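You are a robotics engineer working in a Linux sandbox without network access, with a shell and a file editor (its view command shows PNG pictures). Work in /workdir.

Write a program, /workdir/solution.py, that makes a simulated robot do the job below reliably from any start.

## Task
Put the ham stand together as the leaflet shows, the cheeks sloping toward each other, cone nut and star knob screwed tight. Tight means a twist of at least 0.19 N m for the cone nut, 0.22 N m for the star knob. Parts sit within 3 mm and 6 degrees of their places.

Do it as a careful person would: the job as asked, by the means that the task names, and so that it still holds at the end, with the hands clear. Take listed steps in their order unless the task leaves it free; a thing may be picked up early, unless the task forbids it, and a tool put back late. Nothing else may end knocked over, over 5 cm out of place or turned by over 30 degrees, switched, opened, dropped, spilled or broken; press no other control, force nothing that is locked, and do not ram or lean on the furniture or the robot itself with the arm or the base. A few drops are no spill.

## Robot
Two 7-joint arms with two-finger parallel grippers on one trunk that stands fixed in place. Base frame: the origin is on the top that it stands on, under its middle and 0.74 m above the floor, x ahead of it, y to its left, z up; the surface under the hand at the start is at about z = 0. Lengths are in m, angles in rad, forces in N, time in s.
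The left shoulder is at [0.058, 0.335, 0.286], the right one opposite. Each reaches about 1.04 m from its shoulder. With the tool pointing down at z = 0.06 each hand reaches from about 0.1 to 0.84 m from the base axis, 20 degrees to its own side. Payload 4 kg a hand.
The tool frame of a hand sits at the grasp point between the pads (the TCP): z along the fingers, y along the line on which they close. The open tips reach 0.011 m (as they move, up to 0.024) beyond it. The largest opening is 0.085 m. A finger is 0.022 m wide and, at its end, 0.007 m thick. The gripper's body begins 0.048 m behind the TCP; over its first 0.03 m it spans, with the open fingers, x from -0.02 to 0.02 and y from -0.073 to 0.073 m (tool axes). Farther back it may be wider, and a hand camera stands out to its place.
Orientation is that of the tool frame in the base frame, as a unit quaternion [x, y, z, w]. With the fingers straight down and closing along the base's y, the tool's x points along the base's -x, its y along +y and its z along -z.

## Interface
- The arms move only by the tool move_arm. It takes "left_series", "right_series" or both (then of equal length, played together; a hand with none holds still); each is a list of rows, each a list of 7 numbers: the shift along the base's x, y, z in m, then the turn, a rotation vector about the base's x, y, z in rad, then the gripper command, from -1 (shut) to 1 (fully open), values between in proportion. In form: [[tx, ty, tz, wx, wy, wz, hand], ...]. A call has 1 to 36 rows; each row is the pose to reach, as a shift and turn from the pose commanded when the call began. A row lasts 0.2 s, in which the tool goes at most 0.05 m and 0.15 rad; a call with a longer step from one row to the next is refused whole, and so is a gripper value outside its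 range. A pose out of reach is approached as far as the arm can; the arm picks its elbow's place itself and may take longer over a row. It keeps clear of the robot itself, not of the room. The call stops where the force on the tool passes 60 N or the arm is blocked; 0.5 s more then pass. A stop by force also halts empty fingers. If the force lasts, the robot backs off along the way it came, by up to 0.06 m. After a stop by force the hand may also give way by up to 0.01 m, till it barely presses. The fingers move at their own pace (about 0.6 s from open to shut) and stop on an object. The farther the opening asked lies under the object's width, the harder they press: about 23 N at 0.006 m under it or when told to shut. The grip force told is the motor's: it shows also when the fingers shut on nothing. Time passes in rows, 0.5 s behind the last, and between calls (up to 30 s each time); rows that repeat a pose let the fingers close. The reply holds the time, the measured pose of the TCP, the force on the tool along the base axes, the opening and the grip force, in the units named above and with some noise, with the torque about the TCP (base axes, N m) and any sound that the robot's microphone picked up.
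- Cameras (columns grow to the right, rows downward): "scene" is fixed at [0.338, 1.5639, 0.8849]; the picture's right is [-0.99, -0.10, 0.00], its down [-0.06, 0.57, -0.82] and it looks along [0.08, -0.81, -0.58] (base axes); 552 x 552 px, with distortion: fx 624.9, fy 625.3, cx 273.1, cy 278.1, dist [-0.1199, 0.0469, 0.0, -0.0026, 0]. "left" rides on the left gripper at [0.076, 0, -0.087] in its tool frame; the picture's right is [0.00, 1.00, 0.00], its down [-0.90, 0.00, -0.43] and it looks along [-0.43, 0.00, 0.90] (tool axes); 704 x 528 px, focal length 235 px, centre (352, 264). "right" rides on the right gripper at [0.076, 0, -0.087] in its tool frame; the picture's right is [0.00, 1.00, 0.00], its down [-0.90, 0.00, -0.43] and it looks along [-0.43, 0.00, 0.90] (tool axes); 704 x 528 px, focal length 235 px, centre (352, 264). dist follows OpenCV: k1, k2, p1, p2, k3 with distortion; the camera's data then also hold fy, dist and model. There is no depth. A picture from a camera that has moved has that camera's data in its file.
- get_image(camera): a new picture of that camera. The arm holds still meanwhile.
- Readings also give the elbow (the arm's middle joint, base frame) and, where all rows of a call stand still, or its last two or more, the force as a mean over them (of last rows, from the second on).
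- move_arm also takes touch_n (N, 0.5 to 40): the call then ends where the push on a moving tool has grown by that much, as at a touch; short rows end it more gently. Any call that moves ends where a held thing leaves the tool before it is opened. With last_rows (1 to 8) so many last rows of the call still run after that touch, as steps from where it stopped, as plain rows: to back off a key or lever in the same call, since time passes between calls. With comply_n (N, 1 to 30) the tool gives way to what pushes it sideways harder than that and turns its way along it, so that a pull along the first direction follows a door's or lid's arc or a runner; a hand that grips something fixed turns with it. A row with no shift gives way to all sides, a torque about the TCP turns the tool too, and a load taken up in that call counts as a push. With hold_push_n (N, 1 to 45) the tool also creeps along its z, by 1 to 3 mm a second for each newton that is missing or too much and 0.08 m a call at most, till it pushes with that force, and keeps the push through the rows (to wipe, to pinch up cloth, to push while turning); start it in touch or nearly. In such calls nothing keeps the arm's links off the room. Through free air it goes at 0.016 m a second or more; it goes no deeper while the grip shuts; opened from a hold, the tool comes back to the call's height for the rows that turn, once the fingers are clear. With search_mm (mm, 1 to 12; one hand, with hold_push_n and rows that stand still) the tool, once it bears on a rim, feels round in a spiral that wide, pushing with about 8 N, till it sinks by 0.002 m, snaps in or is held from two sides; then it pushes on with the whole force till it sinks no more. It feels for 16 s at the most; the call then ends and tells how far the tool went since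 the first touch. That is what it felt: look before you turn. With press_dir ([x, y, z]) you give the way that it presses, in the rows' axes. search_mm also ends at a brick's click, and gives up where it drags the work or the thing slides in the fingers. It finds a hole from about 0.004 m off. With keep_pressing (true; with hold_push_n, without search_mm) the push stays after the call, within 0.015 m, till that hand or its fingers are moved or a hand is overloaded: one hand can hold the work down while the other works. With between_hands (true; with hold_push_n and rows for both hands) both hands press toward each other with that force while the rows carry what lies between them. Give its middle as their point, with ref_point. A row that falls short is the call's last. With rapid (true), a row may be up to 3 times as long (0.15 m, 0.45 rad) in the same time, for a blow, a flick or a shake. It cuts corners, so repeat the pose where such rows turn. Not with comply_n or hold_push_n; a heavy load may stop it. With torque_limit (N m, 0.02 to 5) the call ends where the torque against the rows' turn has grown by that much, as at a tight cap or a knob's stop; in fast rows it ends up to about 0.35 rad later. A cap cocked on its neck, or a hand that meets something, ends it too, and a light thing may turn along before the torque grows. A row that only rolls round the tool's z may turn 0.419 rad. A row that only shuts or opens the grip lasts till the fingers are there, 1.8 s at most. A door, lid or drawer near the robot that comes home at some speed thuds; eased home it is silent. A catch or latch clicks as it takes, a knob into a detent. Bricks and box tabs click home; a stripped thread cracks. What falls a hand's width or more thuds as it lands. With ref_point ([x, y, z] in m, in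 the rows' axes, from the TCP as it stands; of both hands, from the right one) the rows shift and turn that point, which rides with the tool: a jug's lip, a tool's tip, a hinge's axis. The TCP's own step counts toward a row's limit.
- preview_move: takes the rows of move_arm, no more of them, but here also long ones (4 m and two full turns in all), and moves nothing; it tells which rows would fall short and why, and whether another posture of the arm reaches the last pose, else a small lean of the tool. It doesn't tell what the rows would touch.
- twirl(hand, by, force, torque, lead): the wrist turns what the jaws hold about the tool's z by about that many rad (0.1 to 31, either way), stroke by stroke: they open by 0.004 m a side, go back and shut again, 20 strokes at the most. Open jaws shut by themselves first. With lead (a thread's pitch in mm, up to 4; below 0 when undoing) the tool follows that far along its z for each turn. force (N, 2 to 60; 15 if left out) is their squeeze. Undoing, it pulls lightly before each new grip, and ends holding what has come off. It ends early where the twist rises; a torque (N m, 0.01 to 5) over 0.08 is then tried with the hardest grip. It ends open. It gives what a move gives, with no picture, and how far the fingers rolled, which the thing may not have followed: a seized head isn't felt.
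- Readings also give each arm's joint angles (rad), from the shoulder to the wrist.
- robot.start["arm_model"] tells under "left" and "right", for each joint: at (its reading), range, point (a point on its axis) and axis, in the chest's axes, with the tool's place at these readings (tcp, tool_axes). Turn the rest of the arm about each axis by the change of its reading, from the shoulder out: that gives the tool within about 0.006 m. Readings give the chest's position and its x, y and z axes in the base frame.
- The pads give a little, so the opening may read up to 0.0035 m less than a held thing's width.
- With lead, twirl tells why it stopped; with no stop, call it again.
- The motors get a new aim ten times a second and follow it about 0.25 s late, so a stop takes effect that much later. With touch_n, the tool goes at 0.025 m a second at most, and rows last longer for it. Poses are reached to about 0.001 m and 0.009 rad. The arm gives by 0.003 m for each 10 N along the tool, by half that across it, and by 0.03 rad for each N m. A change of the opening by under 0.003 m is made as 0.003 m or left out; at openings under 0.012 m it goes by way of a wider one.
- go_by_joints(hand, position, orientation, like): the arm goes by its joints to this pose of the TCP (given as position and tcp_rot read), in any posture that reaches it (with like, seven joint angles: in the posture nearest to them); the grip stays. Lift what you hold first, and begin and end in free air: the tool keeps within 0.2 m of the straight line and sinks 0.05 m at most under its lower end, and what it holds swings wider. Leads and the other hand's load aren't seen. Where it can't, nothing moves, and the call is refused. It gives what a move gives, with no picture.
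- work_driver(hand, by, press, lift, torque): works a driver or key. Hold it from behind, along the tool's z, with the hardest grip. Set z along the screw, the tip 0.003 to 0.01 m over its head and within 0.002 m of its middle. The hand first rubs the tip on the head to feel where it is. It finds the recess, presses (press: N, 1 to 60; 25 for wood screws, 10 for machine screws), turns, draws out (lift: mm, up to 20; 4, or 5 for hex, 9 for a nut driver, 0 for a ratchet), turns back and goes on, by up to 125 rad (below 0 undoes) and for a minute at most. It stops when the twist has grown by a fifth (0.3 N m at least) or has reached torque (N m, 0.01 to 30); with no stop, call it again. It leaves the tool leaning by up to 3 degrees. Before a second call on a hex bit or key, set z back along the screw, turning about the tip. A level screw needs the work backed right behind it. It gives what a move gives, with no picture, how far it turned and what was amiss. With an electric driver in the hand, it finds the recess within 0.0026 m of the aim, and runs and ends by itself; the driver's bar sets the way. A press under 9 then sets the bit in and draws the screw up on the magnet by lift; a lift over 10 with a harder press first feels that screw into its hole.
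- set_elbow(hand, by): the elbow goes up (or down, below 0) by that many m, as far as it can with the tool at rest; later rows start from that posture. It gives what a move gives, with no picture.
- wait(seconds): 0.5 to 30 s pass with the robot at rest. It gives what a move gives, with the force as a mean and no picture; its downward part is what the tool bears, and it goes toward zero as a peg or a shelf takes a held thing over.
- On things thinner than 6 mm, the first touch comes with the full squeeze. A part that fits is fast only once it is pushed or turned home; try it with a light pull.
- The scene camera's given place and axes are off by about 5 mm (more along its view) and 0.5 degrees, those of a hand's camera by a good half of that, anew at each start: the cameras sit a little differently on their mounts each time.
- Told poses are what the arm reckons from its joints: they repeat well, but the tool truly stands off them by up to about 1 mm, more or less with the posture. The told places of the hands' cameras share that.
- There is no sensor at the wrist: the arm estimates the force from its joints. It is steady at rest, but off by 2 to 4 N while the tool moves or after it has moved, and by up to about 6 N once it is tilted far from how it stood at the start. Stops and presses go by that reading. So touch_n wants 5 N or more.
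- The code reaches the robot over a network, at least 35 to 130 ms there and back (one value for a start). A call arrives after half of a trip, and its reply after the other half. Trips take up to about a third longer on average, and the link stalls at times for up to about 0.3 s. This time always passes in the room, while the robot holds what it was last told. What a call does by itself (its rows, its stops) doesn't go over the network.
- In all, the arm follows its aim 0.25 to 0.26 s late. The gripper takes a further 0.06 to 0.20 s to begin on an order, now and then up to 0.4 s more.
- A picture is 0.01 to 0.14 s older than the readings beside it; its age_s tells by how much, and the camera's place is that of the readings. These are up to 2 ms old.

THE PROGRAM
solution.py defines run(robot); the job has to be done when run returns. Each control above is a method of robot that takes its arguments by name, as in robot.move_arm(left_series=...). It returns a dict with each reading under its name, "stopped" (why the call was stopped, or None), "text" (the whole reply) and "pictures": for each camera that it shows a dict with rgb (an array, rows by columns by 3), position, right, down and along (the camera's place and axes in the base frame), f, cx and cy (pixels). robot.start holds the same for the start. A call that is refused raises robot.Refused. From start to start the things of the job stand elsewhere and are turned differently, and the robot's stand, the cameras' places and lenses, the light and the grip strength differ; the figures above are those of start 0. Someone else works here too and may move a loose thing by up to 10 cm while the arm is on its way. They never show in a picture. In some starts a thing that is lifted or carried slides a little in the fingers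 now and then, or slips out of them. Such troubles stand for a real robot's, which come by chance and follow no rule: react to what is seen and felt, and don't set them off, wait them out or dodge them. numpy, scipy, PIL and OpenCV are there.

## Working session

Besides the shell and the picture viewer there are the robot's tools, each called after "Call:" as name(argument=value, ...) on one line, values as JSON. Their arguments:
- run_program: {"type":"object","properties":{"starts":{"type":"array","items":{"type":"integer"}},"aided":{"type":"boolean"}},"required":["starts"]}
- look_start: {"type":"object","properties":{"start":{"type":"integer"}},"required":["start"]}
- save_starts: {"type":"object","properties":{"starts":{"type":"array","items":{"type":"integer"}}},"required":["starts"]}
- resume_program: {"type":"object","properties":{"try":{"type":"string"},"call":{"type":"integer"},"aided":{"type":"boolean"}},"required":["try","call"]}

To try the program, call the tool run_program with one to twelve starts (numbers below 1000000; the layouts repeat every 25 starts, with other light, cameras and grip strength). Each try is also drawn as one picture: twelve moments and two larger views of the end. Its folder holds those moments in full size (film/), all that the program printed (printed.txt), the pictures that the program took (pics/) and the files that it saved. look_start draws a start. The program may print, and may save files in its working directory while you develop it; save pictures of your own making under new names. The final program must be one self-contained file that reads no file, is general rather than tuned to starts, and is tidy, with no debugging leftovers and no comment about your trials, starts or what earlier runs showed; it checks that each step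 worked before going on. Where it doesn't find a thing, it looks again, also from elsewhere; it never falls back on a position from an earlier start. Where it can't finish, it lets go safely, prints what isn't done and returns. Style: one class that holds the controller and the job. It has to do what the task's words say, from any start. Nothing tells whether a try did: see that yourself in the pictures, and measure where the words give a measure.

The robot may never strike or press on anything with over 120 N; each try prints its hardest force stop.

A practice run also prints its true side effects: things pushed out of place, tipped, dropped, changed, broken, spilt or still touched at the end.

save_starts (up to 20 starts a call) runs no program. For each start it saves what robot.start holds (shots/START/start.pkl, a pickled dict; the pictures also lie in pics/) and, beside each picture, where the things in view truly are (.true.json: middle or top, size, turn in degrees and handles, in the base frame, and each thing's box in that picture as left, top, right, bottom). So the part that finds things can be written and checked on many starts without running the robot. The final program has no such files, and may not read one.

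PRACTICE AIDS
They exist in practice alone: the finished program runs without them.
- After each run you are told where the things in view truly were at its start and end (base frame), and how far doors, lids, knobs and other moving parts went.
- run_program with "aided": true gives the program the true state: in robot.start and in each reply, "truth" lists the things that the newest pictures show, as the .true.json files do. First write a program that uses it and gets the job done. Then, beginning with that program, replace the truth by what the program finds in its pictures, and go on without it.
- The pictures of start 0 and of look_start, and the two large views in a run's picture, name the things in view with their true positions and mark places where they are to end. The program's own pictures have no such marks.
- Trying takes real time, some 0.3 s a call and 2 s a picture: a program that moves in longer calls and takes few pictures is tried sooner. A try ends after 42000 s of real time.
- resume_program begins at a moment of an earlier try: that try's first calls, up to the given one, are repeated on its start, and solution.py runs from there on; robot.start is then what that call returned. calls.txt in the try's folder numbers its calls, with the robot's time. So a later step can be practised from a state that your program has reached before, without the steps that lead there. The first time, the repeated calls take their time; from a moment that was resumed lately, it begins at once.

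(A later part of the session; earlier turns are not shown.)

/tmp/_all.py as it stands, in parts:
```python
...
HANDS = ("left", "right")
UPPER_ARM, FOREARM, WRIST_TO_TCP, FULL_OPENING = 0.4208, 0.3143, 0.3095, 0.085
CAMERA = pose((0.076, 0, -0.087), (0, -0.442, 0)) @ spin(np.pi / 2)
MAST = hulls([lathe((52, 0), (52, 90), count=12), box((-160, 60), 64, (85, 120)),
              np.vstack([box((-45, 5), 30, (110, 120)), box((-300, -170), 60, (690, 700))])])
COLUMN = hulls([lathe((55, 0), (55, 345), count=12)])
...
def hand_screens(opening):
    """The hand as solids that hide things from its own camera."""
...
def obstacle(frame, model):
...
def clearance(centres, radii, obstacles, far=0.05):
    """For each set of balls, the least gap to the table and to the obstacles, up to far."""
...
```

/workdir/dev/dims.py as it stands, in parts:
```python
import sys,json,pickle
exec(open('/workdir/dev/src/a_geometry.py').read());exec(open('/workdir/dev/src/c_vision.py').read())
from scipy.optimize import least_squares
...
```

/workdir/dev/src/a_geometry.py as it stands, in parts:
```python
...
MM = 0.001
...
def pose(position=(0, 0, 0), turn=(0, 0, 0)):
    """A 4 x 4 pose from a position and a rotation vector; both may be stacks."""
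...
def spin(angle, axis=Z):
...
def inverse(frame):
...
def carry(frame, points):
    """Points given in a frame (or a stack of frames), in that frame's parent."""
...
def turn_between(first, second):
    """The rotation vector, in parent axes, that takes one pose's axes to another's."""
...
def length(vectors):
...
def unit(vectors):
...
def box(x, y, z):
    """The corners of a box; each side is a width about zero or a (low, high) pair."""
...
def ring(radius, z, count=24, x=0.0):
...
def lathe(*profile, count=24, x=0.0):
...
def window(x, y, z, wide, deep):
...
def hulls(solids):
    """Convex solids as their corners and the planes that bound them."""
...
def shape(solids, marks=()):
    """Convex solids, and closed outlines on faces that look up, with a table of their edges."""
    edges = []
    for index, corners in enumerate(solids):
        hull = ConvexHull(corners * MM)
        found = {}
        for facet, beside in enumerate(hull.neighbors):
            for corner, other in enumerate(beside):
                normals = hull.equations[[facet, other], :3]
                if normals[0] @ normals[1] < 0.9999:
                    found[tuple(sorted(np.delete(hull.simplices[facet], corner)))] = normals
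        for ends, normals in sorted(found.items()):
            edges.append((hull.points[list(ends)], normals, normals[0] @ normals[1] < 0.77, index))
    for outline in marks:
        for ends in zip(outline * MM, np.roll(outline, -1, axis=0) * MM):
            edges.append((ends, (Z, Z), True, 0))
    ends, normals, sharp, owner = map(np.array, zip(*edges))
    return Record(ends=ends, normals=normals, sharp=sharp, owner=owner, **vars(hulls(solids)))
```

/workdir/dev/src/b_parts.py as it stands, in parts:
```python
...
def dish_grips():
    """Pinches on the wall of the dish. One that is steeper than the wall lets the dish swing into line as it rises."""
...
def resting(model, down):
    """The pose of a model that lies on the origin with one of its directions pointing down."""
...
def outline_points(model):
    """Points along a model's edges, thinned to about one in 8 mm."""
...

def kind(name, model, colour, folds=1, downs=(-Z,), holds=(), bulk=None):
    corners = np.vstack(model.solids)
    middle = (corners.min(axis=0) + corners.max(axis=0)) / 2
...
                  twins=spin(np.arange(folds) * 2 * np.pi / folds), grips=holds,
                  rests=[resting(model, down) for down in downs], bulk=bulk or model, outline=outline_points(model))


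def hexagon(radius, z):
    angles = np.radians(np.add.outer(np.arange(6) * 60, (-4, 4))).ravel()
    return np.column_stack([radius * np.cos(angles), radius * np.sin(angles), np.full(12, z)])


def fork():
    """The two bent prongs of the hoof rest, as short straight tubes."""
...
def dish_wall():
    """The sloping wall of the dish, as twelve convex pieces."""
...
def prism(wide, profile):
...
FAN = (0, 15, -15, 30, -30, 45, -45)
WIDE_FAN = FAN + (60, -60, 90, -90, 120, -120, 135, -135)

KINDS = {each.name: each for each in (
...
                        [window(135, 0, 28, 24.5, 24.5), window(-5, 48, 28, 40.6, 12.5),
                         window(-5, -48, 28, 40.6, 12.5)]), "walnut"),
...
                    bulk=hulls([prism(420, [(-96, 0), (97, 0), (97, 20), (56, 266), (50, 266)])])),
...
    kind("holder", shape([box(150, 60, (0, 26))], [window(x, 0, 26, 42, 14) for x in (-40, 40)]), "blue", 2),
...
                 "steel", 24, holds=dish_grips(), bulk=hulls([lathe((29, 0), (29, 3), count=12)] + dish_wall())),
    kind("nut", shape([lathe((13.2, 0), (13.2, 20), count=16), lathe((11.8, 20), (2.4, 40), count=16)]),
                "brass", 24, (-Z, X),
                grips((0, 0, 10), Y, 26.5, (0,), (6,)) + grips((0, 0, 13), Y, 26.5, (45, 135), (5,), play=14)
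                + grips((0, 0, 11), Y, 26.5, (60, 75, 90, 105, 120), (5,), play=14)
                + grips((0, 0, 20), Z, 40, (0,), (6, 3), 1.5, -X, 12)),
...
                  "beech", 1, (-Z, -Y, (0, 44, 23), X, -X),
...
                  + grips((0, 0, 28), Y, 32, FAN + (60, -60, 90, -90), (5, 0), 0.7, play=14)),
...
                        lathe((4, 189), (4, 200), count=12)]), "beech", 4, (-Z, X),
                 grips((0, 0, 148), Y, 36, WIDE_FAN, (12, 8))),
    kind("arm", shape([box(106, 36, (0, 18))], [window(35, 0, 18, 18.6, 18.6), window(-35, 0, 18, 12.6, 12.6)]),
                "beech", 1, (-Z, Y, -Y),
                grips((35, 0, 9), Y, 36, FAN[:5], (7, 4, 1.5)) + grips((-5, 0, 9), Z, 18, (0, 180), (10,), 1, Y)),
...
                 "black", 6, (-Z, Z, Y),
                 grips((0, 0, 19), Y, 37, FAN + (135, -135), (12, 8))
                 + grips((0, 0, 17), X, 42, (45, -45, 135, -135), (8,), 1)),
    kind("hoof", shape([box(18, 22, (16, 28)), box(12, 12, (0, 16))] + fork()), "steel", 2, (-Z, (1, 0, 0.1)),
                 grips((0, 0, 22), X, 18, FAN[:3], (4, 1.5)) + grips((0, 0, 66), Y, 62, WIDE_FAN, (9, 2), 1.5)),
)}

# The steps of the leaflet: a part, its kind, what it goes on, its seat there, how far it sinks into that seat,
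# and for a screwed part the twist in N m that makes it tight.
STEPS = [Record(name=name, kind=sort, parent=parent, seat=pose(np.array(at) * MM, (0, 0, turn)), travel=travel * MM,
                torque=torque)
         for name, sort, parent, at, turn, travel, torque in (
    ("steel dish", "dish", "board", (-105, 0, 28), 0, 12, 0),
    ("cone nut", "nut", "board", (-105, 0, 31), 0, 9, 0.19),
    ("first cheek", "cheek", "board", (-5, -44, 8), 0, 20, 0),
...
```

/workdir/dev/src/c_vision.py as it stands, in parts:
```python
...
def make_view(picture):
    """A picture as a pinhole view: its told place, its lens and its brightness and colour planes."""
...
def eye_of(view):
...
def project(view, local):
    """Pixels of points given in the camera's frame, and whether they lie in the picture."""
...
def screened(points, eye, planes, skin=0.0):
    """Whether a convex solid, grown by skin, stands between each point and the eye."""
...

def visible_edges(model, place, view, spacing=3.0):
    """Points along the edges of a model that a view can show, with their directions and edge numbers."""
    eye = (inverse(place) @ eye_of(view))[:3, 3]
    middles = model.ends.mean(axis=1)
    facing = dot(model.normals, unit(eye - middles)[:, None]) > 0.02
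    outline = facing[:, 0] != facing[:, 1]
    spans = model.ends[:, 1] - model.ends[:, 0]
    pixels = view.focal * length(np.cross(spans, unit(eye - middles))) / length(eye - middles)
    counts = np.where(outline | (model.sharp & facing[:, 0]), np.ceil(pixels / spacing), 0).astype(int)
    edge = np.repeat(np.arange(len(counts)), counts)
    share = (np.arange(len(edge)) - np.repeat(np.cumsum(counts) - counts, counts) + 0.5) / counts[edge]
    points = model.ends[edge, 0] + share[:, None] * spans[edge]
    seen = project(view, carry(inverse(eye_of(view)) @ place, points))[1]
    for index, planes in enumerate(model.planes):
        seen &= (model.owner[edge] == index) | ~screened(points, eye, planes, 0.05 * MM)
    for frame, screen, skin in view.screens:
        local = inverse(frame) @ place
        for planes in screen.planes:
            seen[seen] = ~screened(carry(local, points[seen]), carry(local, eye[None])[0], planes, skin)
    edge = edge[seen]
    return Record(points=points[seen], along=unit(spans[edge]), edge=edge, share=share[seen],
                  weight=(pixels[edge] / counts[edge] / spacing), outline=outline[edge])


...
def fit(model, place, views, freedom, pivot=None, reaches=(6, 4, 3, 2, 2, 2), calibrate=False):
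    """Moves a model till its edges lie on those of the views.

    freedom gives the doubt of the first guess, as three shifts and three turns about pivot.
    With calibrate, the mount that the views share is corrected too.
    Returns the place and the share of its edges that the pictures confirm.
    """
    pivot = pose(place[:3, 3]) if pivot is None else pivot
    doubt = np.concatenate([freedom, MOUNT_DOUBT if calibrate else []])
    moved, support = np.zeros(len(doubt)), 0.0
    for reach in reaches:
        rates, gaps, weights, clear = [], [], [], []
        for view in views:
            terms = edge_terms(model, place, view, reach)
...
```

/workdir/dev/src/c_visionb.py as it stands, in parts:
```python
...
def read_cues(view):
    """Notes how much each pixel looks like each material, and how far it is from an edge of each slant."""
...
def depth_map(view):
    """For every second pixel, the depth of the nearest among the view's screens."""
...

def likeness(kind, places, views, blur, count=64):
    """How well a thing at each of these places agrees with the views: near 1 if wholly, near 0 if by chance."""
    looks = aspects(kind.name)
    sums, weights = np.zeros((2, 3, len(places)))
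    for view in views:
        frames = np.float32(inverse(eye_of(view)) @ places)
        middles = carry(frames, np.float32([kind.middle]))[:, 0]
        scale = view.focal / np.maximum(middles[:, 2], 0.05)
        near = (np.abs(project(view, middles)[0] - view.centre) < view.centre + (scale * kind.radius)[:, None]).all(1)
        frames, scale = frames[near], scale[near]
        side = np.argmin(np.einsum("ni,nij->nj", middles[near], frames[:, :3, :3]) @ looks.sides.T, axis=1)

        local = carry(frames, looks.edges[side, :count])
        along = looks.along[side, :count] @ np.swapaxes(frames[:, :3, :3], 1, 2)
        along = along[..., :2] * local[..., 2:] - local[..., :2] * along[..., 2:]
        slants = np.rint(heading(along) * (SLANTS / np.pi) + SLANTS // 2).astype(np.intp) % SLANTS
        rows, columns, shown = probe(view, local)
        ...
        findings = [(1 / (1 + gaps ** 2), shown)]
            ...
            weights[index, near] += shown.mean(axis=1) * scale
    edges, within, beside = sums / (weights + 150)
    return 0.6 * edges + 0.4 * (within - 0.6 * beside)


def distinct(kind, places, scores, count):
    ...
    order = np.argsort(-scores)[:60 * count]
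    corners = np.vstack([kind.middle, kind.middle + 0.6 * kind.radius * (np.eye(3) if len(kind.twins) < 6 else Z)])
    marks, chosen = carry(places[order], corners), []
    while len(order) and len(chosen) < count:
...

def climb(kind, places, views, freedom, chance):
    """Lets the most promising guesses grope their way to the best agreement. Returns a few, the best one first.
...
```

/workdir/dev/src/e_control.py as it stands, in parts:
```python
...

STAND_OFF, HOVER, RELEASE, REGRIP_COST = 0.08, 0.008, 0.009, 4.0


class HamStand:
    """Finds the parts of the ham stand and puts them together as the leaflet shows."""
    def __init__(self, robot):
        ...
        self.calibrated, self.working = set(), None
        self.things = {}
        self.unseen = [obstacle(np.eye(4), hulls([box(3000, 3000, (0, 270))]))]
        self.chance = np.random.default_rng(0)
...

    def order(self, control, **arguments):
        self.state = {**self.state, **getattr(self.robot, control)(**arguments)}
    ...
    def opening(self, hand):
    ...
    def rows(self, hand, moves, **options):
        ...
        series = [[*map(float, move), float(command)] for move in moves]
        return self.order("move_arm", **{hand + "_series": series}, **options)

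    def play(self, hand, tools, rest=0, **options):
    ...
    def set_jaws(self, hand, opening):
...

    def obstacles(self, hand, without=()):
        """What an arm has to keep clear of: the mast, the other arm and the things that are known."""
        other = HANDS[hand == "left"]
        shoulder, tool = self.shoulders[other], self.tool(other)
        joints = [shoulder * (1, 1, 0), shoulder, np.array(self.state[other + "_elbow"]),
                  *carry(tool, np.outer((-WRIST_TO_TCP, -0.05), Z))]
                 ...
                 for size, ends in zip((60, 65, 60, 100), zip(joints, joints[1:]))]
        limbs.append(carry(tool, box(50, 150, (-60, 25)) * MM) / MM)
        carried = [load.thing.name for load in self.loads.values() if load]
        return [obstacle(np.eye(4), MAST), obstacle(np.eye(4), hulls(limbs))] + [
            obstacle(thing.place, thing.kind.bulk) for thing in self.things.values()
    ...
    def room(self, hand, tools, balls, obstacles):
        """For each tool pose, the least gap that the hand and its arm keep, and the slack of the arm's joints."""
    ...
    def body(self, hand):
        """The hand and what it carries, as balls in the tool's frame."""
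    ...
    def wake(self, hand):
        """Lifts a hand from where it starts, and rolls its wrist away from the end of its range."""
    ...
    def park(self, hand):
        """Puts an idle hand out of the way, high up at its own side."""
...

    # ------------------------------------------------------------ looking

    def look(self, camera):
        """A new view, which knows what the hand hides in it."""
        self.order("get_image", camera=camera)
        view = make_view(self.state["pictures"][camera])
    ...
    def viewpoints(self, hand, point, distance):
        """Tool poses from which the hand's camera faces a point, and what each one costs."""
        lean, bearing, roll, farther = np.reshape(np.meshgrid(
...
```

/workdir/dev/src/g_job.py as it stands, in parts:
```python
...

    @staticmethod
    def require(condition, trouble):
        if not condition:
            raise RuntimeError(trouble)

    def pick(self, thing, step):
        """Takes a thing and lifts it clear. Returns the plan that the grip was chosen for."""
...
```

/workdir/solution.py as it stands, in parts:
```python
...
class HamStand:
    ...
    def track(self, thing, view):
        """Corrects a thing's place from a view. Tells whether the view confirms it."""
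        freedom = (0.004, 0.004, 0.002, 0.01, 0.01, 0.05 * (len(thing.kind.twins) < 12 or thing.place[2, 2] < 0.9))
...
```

View /workdir/v/a.png

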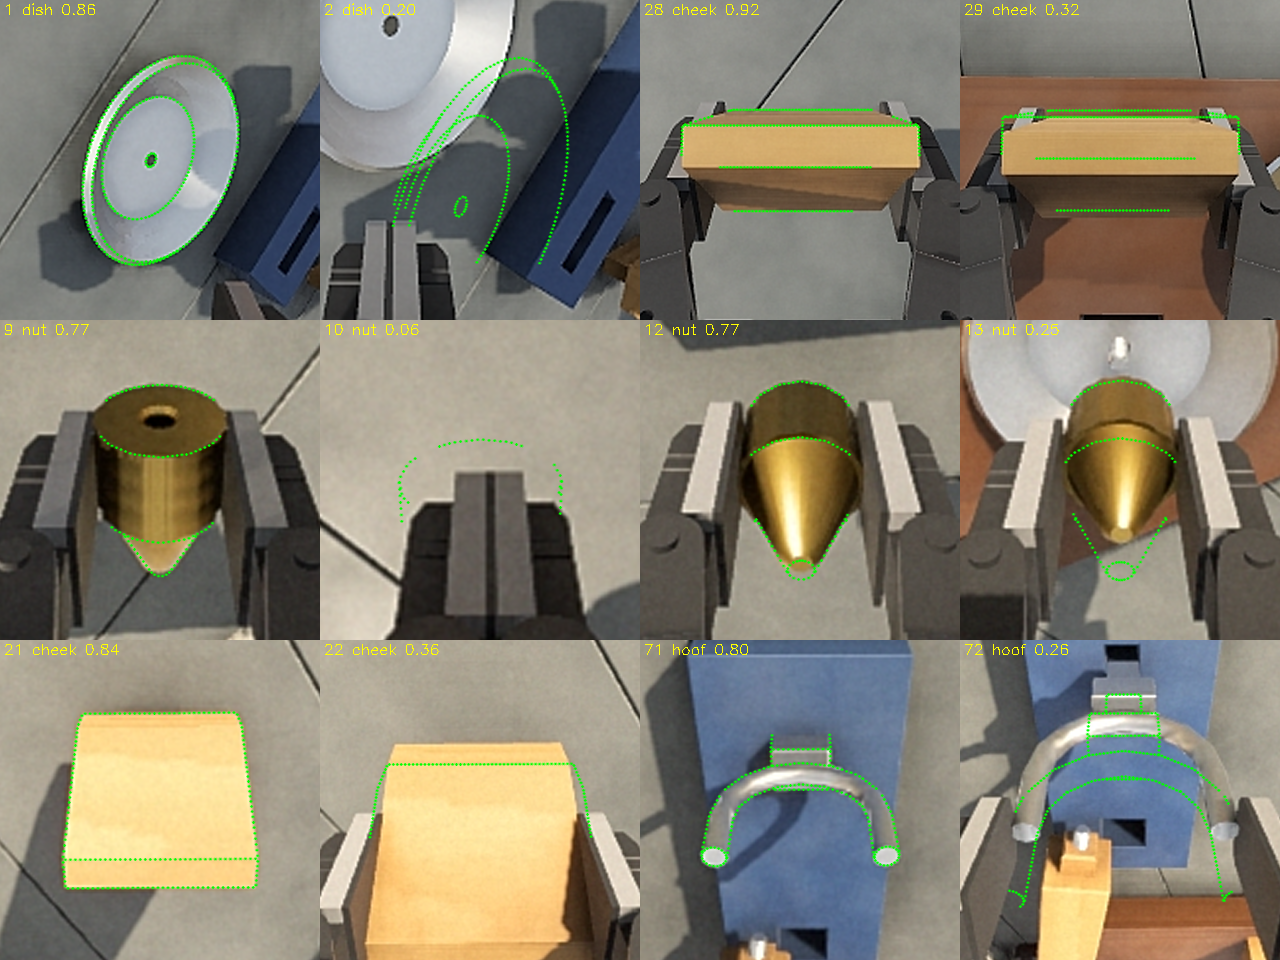

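```bash
cd /workdir && python3 - <<'E'
import re
def sub(p,*pairs):
    s=open(p).read()
    for a,b in pairs:
        assert a in s,(p,a)
        s=s.replace(a,b)
    open(p,'w').write(s)
sub('dev/src/a_geometry.py',
('''and closed outlines on faces that look up, with a table of their edges."""''','''and closed outlines that run anticlockwise on their faces, with a table of their edges."""'''),
('''    for outline in marks:
''','''    for outline in marks:
        normal = unit(np.cross(outline[1] - outline[0], outline[2] - outline[1]))
'''),("(ends, (Z, Z), True, 0)","(ends, (normal, normal), True, 0)"))
s=open('dev/src/b_parts.py').read()
a=s.index('def kind(');b=s.index('def hexagon')
s=s[:a]+'''def kind(name, model, colour, twins=(np.eye(4),), downs=(-Z,), holds=(), hearts=(), tenon=0, bulk=None):
    """A kind of thing. Twins are the poses that it may as well have, downs the sides on which it can lie,
    hearts the points at which it can be taken whichever way it lies."""
    corners = np.vstack(model.solids)
    middle = (corners.min(axis=0) + corners.max(axis=0)) / 2
    return Record(name=name, model=model, colour=colour, middle=middle, radius=length(corners - middle).max(),
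                  twins=np.array(twins), round=len(twins) > 12, rests=np.array([resting(model, down) for down in downs]),
                  grips=holds, hearts=np.reshape(hearts, (-1, 3)) * MM, tenon=tenon * MM, bulk=bulk or model,
                  outline=outline_points(model))


def folds(count):
    return spin(np.arange(count) * 2 * np.pi / count)


'''+s[b:]
a=s.index('KINDS = {')
s=s[:a]+'''KINDS = {each.name: each for each in (
    kind("board", shape([box(350, 150, (4, 28)), lathe((3, 28), (3, 38.5), (2, 40), count=12, x=-105)],
                        [window(135, 0, 28, 24.5, 24.5), window(-5, 48, 28, 40.6, 12.5),
                         window(-5, -48, 28, 40.6, 12.5)]), "walnut"),
    kind("leaflet", shape([prism(420, [(-96, 0), (-92, 0), (52, 265), (55, 264)])]), "paper",
         bulk=hulls([prism(420, [(-96, 0), (97, 0), (97, 20), (56, 266), (50, 266)])])),
    kind("block", shape([box(190, 80, (0, 26))], [window(-59, 0, 26, 26, 26)]), "blue"),
    kind("holder", shape([box(150, 60, (0, 26))], [window(x, 0, 26, 42, 14) for x in (-40, 40)]), "blue", folds(2)),
    kind("dish", shape([lathe((29, 0), (46, 13.7), (43.5, 16.2), count=32)], [ring(28, 3, 32), ring(3.2, 3, 12)]),
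         "steel", folds(24), holds=dish_grips(), bulk=hulls([lathe((29, 0), (29, 3), count=12)] + dish_wall())),
    kind("nut", shape([lathe((13.2, 0), (13.2, 20), count=16), lathe((11.8, 20), (2.4, 40), count=16)],
                      [ring(3.5, 0, 12)[::-1]]), "brass", folds(24), (-Z, X),
         grips((0, 0, 10), Y, 26.5, (0, 20), (6,)) + grips((0, 0, 13), Y, 26.5, (35, 45, 52, 135), (6,), play=14)
         + grips((0, 0, 12), Y, 26.5, (60, 75, 90, 105, 120), (8, 5), play=14)
         + grips((0, 0, 20), Z, 40, (0,), (6, 3), 1.5, -X, 12), [(0, 0, 11)]),
    kind("cheek", shape([prism(52, [(-16, 20), (16, 20), (16, 34), (-7, 78), (-16, 78)]), box(40, (-10, 2), (0, 20))]),
         "beech", downs=(-Z, -Y, (0, 44, 23), X, -X),
         holds=grips((0, -4, 45), X, 52, WIDE_FAN, (15, 7))
         + grips((0, 0, 28), Y, 32, FAN + (60, -60, 90, -90), (5, 0), 0.7, play=14),
         hearts=[(0, -4, 45), (0, -9, 62)], tenon=20),
    kind("post", shape([box(36, 36, (22, 172)), box(24, 24, (0, 22)), box(18, 18, (172, 189)),
                        lathe((4, 189), (4, 200), count=12)]), "beech", folds(4), (-Z, X),
         grips((0, 0, 148), Y, 36, WIDE_FAN, (12, 8)) + grips((0, 0, 110), Y, 36, (60, 75, 90, -60, -75, -90), (12,), 0.3),
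         [(0, 0, 70), (0, 0, 100), (0, 0, 130), (0, 0, 155)], 22),
    kind("arm", shape([box(106, 36, (0, 18))], [window(x, 0, z, size, size)[::way] for x, size in ((35, 18.6), (-35, 12.6))
                                                for z, way in ((18, 1), (0, -1))]),
         "beech", (np.eye(4), pose(18 * MM * Z, np.pi * X)), (-Z, Y),
         grips((15, 0, 9), Y, 36, FAN, (7, 4, 1.5)) + grips((35, 0, 9), Y, 36, FAN, (7, 4, 1.5), 0.3)
         + grips((-5, 0, 9), Z, 18, (0, 180), (10,), 1, Y), [(-25, 0, 9), (0, 0, 9), (25, 0, 9)]),
    kind("knob", shape([np.vstack([hexagon(21, 14), hexagon(21, 25), hexagon(18, 28)]), lathe((15, 0), (15, 14))]),
         "black", folds(24), (-Z, Z, Y, (0, 14, -6)),
         grips((0, 0, 19), Y, 41, (0, 15, 30, 45, 60, 90, 120, 135, 150, 180), (12, 8), play=16), [(0, 0, 19)]),
    kind("hoof", shape([box(18, 22, (16, 28)), box(12, 12, (0, 16))] + fork()), "steel", folds(2), (-Z, (1, 0, 0.1)),
         grips((0, 0, 22), X, 18, FAN[:3], (4, 1.5)) + grips((0, 0, 66), Y, 62, WIDE_FAN, (18, 9, 2), 0.5),
         [(0, 0, 22), (0, 0, 32)], 16),
)}

# The steps of the leaflet: a part, its kind, what it goes on, its seat there, how far it sinks into that seat,
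# and for a screwed part the twist in N m that makes it tight and the pitch of its thread.
STEPS = [Record(name=name, kind=KINDS[sort], parent=parent, seat=pose(np.array(at) * MM, turn * Z), travel=travel * MM,
                torque=torque, pitch=pitch)
         for name, sort, parent, at, turn, travel, torque, pitch in (
    ("steel dish", "dish", "board", (-105, 0, 28), 0, 12, 0, 0),
    ("cone nut", "nut", "board", (-105, 0, 31), 0, 9, 0.19, 1.0),
    ("first cheek", "cheek", "board", (-5, -44, 8), 0, 20, 0, 0),
    ("second cheek", "cheek", "board", (-5, 44, 8), np.pi, 20, 0, 0),
    ("post", "post", "board", (135, 0, 6), 0, 22, 0, 0),
    ("arm", "arm", "post", (-35, 0, 172), 0, 28, 0, 0),
    ("star knob", "knob", "arm", (35, 0, 18), 0, 10, 0.22, 1.25),
    ("hoof rest", "hoof", "arm", (-35, 0, 2), 0, 16, 0, 0))]
'''
open('dev/src/b_parts.py','w').write(s)
sub('dev/src/c_vision.py',
('''def visible_edges(''','''def hidden(points, eye, screens):
    """Whether any of the screens, each a pose, a model and a skin, stands between each point and the eye."""
    found = np.zeros(len(points), bool)
    for frame, screen, skin in screens:
        *local, viewer = carry(inverse(frame), np.vstack([points, eye]))
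        for planes in screen.planes:
            found |= screened(np.reshape(local, (-1, 3)), viewer, planes, skin)
    return found


def visible_edges('''),
('''    for frame, screen, skin in view.screens:
        local = inverse(frame) @ place
        for planes in screen.planes:
            seen[seen] = ~screened(carry(local, points[seen]), carry(local, eye[None])[0], planes, skin)
''','''    seen[seen] = ~hidden(carry(place, points[seen]), eye_of(view)[:3, 3], view.screens)
'''),
('''        *local, viewer = carry(inverse(frame), np.vstack([points, eye]))
        for planes in screen.planes:
            found |= screened(np.reshape(local, (-1, 3)), viewer, planes, skin)''','''        local = carry(inverse(frame), np.vstack([points, eye]))
        for planes in screen.planes:
            found |= screened(local[:-1], local[-1], planes, skin)'''))
sub('dev/src/c_visionb.py',
("def likeness(kind, places, views, blur, count=64):","def likeness(kind, places, views, blur, count=64, benefit=0.0):"),
('''near 1 if wholly, near 0 if by chance."""''','''near 1 if wholly, near 0 if by chance.

    What the views hardly show is given the benefit as its value.
    """'''),
("sums / (weights + 150)","(sums + 150 * benefit) / (weights + 150)"),
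("(np.eye(3) if len(kind.twins) < 6 else Z)","(Z if kind.round else np.eye(3))"))
open('dev/src/c_visionb.py','a').write('''

def settle(kind, places, views, freedom):
    """Fits a few guesses, and the same turned end for end, to the edges. Returns the best one and its merit."""
    if not kind.round:
        middles = carry(places[:2], kind.middle[None])[:, 0]
        places = np.vstack([places, pose(middles, np.pi * Z) @ pose(-middles) @ places[:2]])
    places, support = map(np.array, zip(*(fit(kind.model, place, views, freedom) for place in places)))
    merits = likeness(kind, places, views, 0.5 * MM) * (0.4 + support)
    return places[merits.argmax()], merits.max()
''')
s=open('dev/src/e_control.py').read()
a=s.index('    # ------------------------------------------------------------ looking')
s=s[:a].rstrip()+'\n'
open('dev/src/e_control.py','w').write(s)
sub('dev/src/e_control.py',
("        self.things = {}\n","        self.things, self.built, self.failed_grips = {}, [], []\n"),
('''        return self.order("move_arm", **{hand + "_series": series}, **options)
''','''        stopped = self.order("move_arm", **{hand + "_series": series}, **options)
        load = self.loads[hand]
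        if load:
            load.thing.place = self.tool(hand) @ load.place
            if self.opening(hand) < 0.0012:
                self.loads[hand] = None
                raise RuntimeError(f"the {load.thing.name} slipped out of the fingers")
        return stopped
'''),
('''    def obstacles(self, hand, without=()):
        """What an arm has to keep clear of: the mast, the other arm and the things that are known."""
        other = HANDS[hand == "left"]
        shoulder, tool = self.shoulders[other], self.tool(other)
        joints = [shoulder * (1, 1, 0), shoulder, np.array(self.state[other + "_elbow"]),''','''    def arm_solids(self, hand):
        shoulder, tool = self.shoulders[hand], self.tool(hand)
        joints = [shoulder * (1, 1, 0), shoulder, np.array(self.state[hand + "_elbow"]),'''),
('''        limbs.append(carry(tool, box(50, 150, (-60, 25)) * MM) / MM)
''','''        return hulls(limbs + [carry(tool, box(50, 150, (-60, 25)) * MM) / MM])

    def obstacles(self, hand, without=()):
        """What an arm has to keep clear of: the mast, the other arm and the things that are known."""
'''),
("obstacle(np.eye(4), hulls(limbs))]",'obstacle(np.eye(4), self.arm_solids(HANDS[hand == "left"]))]'),
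('''    def order(self, control''','''    @staticmethod
    def require(condition, trouble):
        if not condition:
            raise RuntimeError(trouble)

    def order(self, control'''))
E
cat > dev/src/f_finding.py <<'E'

    # ------------------------------------------------------------ looking

    def view_from(self, camera):
        """A camera's newest picture as a view, which knows what the robot hides in it."""
        view = make_view(self.state["pictures"][camera])
        view.mount, view.aim = self.mounts[camera], None
        view.screens = [(np.eye(4), MAST, 0)] + [(np.eye(4), self.arm_solids(hand), 0) for hand in HANDS if hand != camera]
        view.held = {load.thing.name: load.thing.place for load in self.loads.values() if load}
        if camera in HANDS:
            view.screens += [(self.tool(camera), hand_screens(self.opening(camera)), 0.002),
                             (pose(self.shoulders[camera] * (1, 1, 0)), COLUMN, 0)]
        return view

    def look(self, camera):
        self.order("get_image", camera=camera)
        return self.view_from(camera)

    def among(self, views, thing, searching=False):
        """Views in which the other known things hide what stands behind them."""
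        found = []
        for view in views:
            others = [(view.held.get(other.name, other.place), other.kind.model, 0.5 * MM)
                      for other in self.things.values() if other is not thing]
            found.append(Record(**{**vars(view), "screens": view.screens + others}))
            if searching:
                found[-1].depth = depth_map(found[-1])
                if not view.cues:
                    read_cues(view)
        return found

    def viewpoints(self, hand, point, distance):
        """Tool poses from which the hand's camera faces a point, and what each one costs."""
        lean, bearing, roll, farther = np.reshape(np.meshgrid(
            (0, 0.3, 0.6), np.arange(8) * np.pi / 4, np.arange(12) * np.pi / 6, (1, 1.2, 1.5, 2)), (4, -1))
        tools = spin(bearing) @ spin(lean, Y) @ spin(roll - bearing) @ spin(np.pi, X)
        eyes = tools @ CAMERA
        tools[:, :3, 3] = point - distance * farther[:, None] * eyes[:, :3, 2] - eyes[:, :3, 3]
        gaps, slack = self.room(hand, tools, self.body(hand), self.obstacles(hand))
        costs = np.where((gaps > 0.025) & (slack > 0.1), 4 * (farther - 1) + 1 - slack.clip(None, 1), np.inf)
        others = [(thing.place, thing.kind.bulk, 0.01) for thing in self.things.values()
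                  if length((carry(thing.place, thing.kind.middle[None])[0] - point)[:2]) > 0.03]
        costs += 3 * hidden((tools @ CAMERA)[:, :3, 3], point + 0.02 * Z, others)
        return tools, costs + 0.15 * length(turn_between(self.tool(hand), tools))

    def view_of(self, hand, point, distance, earlier=(), steep=1.0):
        """Takes the camera to face a point, if it can from above, and unlike earlier views."""
        tools, costs = self.viewpoints(hand, point, distance)
        eyes = tools @ CAMERA
        costs += 3 * steep * eyes[:, 2, 2]
        alike = [view.told for view in earlier if view.aim is not None and length(view.aim - point) < 0.1]
        if alike:
            costs -= np.min([4 * length(eyes[:, :3, 2] - told[:3, 2]).clip(0, 0.6)
                             + 0.3 * length(turn_between(told, eyes)) for told in alike], axis=0)
        for choice in np.argsort(costs)[:4]:
            if np.isfinite(costs[choice]) and self.travel(hand, tools[choice]):
                break
        view = self.look(hand)
        view.aim = point
        return view

    def least_seen(self, views, centre, radius):
        """The spot on the table, about a centre, that is most worth another look."""
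        spots = centre * (1, 1, 0) + radius * np.reshape(np.mgrid[-1:1:25j, -1:1:25j, 0:1], (3, -1)).T
        spots += np.outer(self.ground(spots) + 0.02, Z)
        need = np.exp(-2 * (length((spots - centre)[:, :2]) / radius) ** 2)
        need *= clearance(spots[:, None], 0, [obstacle(thing.place, thing.kind.bulk) for thing in self.things.values()]) > 0
        for view in self.among(views, None):
            local = carry(inverse(eye_of(view)), spots)
            shown = project(view, local)[1] & ~hidden(spots, eye_of(view)[:3, 3], view.screens)
            need *= np.exp(-shown * view.focal / length(local) / 400)
        need = ndimage.gaussian_filter(need.reshape(25, 25), 1.5).ravel()
        for view in views:
            if view.aim is not None:
                need *= length(spots - view.aim).clip(0, 0.15)
        return spots[need.argmax()]

    def calibrate(self, views):
        """Finds how a camera sits on its hand, from views of the board taken from several sides."""
        board = self.things["board"]
        place = fit(board.kind.model, board.place, self.among(views, board), (0.01, 0.01, 0.001, 0, 0, 0.05),
                    reaches=(14, 10, 8, 6, 4, 3, 2, 2, 2, 2), calibrate=True)[0]
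        self.note(board, settle(board.kind, place[None], self.among(views, board, True), LYING)[0])

    def take_turn(self, hand):
        """Makes a hand the working one. On its first turn it calibrates its camera."""
        if hand != self.working:
            self.park(HANDS[hand == "left"])
            self.working = hand
        if hand not in self.calibrated:
            views = []
            for _ in range(6):
                views.append(self.view_of(hand, self.things["board"].place[:3, 3] + 0.04 * Z, 0.25, views, 0))
            self.calibrate(views)
            self.calibrated.add(hand)

    def nearer_hand(self, point):
        return min(HANDS, key=lambda hand: length((point - self.shoulders[hand])[:2]) - 0.3 * (hand == self.working))

    # ------------------------------------------------------------ finding things

    def note(self, thing, place):
        """Notes where a thing is; what has been built goes along with the board."""
        if thing.kind.name == "board":
            for part in self.built:
                part.place = place @ inverse(thing.place) @ part.place
        thing.place = place
        self.things[thing.name] = thing

    def ground(self, spots):
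        """How high a part would lie at these spots: on the table, the board or a block."""
        heights = np.zeros(len(spots))
        for thing in self.things.values():
            if thing.kind.name in ("board", "block", "holder"):
                corner = thing.kind.model.solids[0].max(axis=0)
                heights[(np.abs(carry(inverse(thing.place), spots)[:, :2]) < corner[:2]).all(axis=1)] = corner[2]
        return heights

    def scatter(self, kind, spots, tumbled):
        """Guesses of how a thing lies at these spots: on one of its sides, or if it has tumbled, leaning on something."""
        count, chance = len(spots), self.chance
        rests = chance.integers(len(kind.rests), size=count)
        places = spin(chance.uniform(0, 2 * np.pi, count)) @ kind.rests[rests]
        heights = self.ground(spots) * bool(kind.grips)
        heights -= kind.tenon * ((heights > 0) & (rests == 0) & (chance.uniform(size=count) < 0.7))
        if tumbled:
            places = pose(turn=chance.normal(size=(count, 3)) * 0.35) @ places
            lowest = carry(places, kind.outline[::len(kind.outline) // 40 + 1])[..., 2].min(axis=1)
            heights = chance.uniform(0, heights + 0.01) - lowest
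        return pose(spots + np.outer(heights, Z)) @ places

    def seek(self, thing, views, centre, radius, tumbled=False):
        """The place within a radius at which the views show a thing best, and the merit of that place."""
        kind, views, chance = thing.kind, self.among(views, thing, True), self.chance
        count, size = int(3000 + 50000 * radius), 0.004 + 0.1 * min(kind.radius, 0.12)
        spots = centre * (1, 1, 0) + radius * np.sqrt(chance.uniform(size=(count, 1))) * (
            spin(chance.uniform(0, 2 * np.pi, count))[:, :3, 0])
        scores = likeness(kind, self.scatter(kind, spots, tumbled), views, 2 * size, 12)
        spots = np.repeat(spots[np.argsort(-scores)[:500]], 20, axis=0) + chance.normal(size=(10000, 3)) * (size, size, 0)
        places = climb(kind, self.scatter(kind, spots, tumbled), views, np.array([1, 1, *[tumbled] * 3, 1]), chance)
        return settle(kind, places, views, LOOSE if tumbled else LYING)

    def survey(self):
        """Finds the board, then the other things round it, from above anything that may stand on the table."""
        board, middle = Record(name="board", kind=KINDS["board"]), np.array([0.45, 0, 0])
        views = [self.view_from(camera) for camera in self.state["pictures"]]
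        for hand in HANDS:
            self.wake(hand)
        for _ in range(8):
            place, merit = self.seek(board, views, middle, 0.8)
            if merit > LIKELY:
                break
            spot = self.least_seen(views, middle, 0.7)
            views.append(self.view_of(self.nearer_hand(spot), spot, 0.42, views))
        self.require(merit > LIKELY, "the board was not found")
        self.note(board, place)
        hand = self.working = self.nearer_hand(place[:3, 3])
        self.park(HANDS[hand == "left"])

        missing = [Record(name=name, kind=KINDS[name]) for name in ("leaflet", "block", "holder")]
        missing += [Record(name=step.name, kind=step.kind) for step in sorted(STEPS, key=lambda step: -step.kind.radius)]
        views = []
        while missing and len(views) < 18:
            for _ in range(3 if views else 6):
                views.append(self.view_of(hand, self.least_seen(views, board.place[:3, 3], 0.55), 0.4, views))
            self.calibrate(views)
            for thing in missing:
                place, merit = self.seek(thing, views, board.place[:3, 3], 0.6 if thing.name == "leaflet" else 0.8)
                if merit > LIKELY:
                    self.note(thing, place)
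            missing = [thing for thing in missing if thing.name not in self.things]
        lost = [thing.name for thing in missing if thing.kind.grips]
        self.require(not lost, "not found: " + ", ".join(lost))
        self.unseen = []

    def track(self, thing, view):
        """Corrects a thing's place from a view. Tells whether the view confirms it."""
        place, support = fit(thing.kind.model, thing.place, self.among([view], thing), LYING)
        if support > 0.45:
            self.note(thing, place)
        return support > 0.45

    def locate(self, thing):
        """Looks closely at a thing where it should be. If it is not there, searches further and further round."""
        kind, views = thing.kind, []
        centre = aim = carry(thing.place, kind.middle[None])[0]
        reach = 0.12 + kind.radius
        self.unseen = [obstacle(pose(centre * (1, 1, 0)), hulls([lathe((reach / MM, 0), (reach / MM, kind.height / MM))]))]
        try:
            for radius in np.linspace(0.12, 0.75, 10):
                target = self.least_seen(views, centre, radius) if aim is None else aim
                hand = self.nearer_hand(target)
                self.take_turn(hand)
                if not self.loads[hand]:
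                    self.set_jaws(hand, FULL_OPENING)
                for _ in range(1 if aim is None else 2):
                    views.append(self.view_of(hand, target, 0.3 if aim is None else 0.17 + 0.8 * kind.radius, views))
                place, merit = settle(kind, thing.place[None], self.among(views, thing, True), LYING)
                for tumbled in (False, True):
                    if merit < SURE and (kind.grips or not tumbled):
                        other, other_merit = self.seek(thing, views, centre, radius, tumbled)
                        if other_merit > merit + 0.02:
                            place, merit = other, other_merit
                middle = carry(place, kind.middle[None])[0]
                close = aim is not None and length((middle - aim)[:2]) < 0.05
                if merit > LIKELY and close:
                    return self.note(thing, place)
                aim = middle if merit > 0.7 * LIKELY and not close else None
            raise RuntimeError(f"the {thing.name} was not found")
        finally:
            self.unseen = []
E
python3 - <<'E'
p='/workdir/dev/src/e_control.py';s=open(p).read()
s=s.replace("REGRIP_COST = 0.08, 0.008, 0.009, 4.0\n","""REGRIP_COST = 0.08, 0.008, 0.009, 4.0
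LIKELY, SURE = 0.36, 0.7
LYING, LOOSE = (0.004, 0.004, 0.002, 0.01, 0.01, 0.05), (0.004, 0.004, 0.004, 0.05, 0.05, 0.05)
""")
open(p,'w').write(s)
p='/workdir/dev/src/b_parts.py';s=open(p).read()
s=s.replace("                  outline=outline_points(model))","                  outline=outline_points(model), height=corners[:, 2].max())")
open(p,'w').write(s)
E
```

```text
(no output)
```

```bash
cd /workdir && ls dev dev/src && wc -l dev/src/*.py
```

```text
dev:
aid.py
base.py
build.sh
col.py
det1.py
dims.py
dims2.py
e1.py
fits.py
lay.py
lib.py
m1.py
m2.py
m3.py
m4.py
meas.py
mont.py
mount0L.pkl
mount4L.pkl
plantest.py
src
truth.py
x1.py
x2.py

dev/src:
a_geometry.py
b_parts.py
c_vision.py
c_visionb.py
d_motion.py
e_control.py
f_finding.py
g_job.py
  116 dev/src/a_geometry.py
  141 dev/src/b_parts.py
  156 dev/src/c_vision.py
  166 dev/src/c_visionb.py
  151 dev/src/d_motion.py
  178 dev/src/e_control.py
  211 dev/src/f_finding.py
  155 dev/src/g_job.py
 1274 total
```

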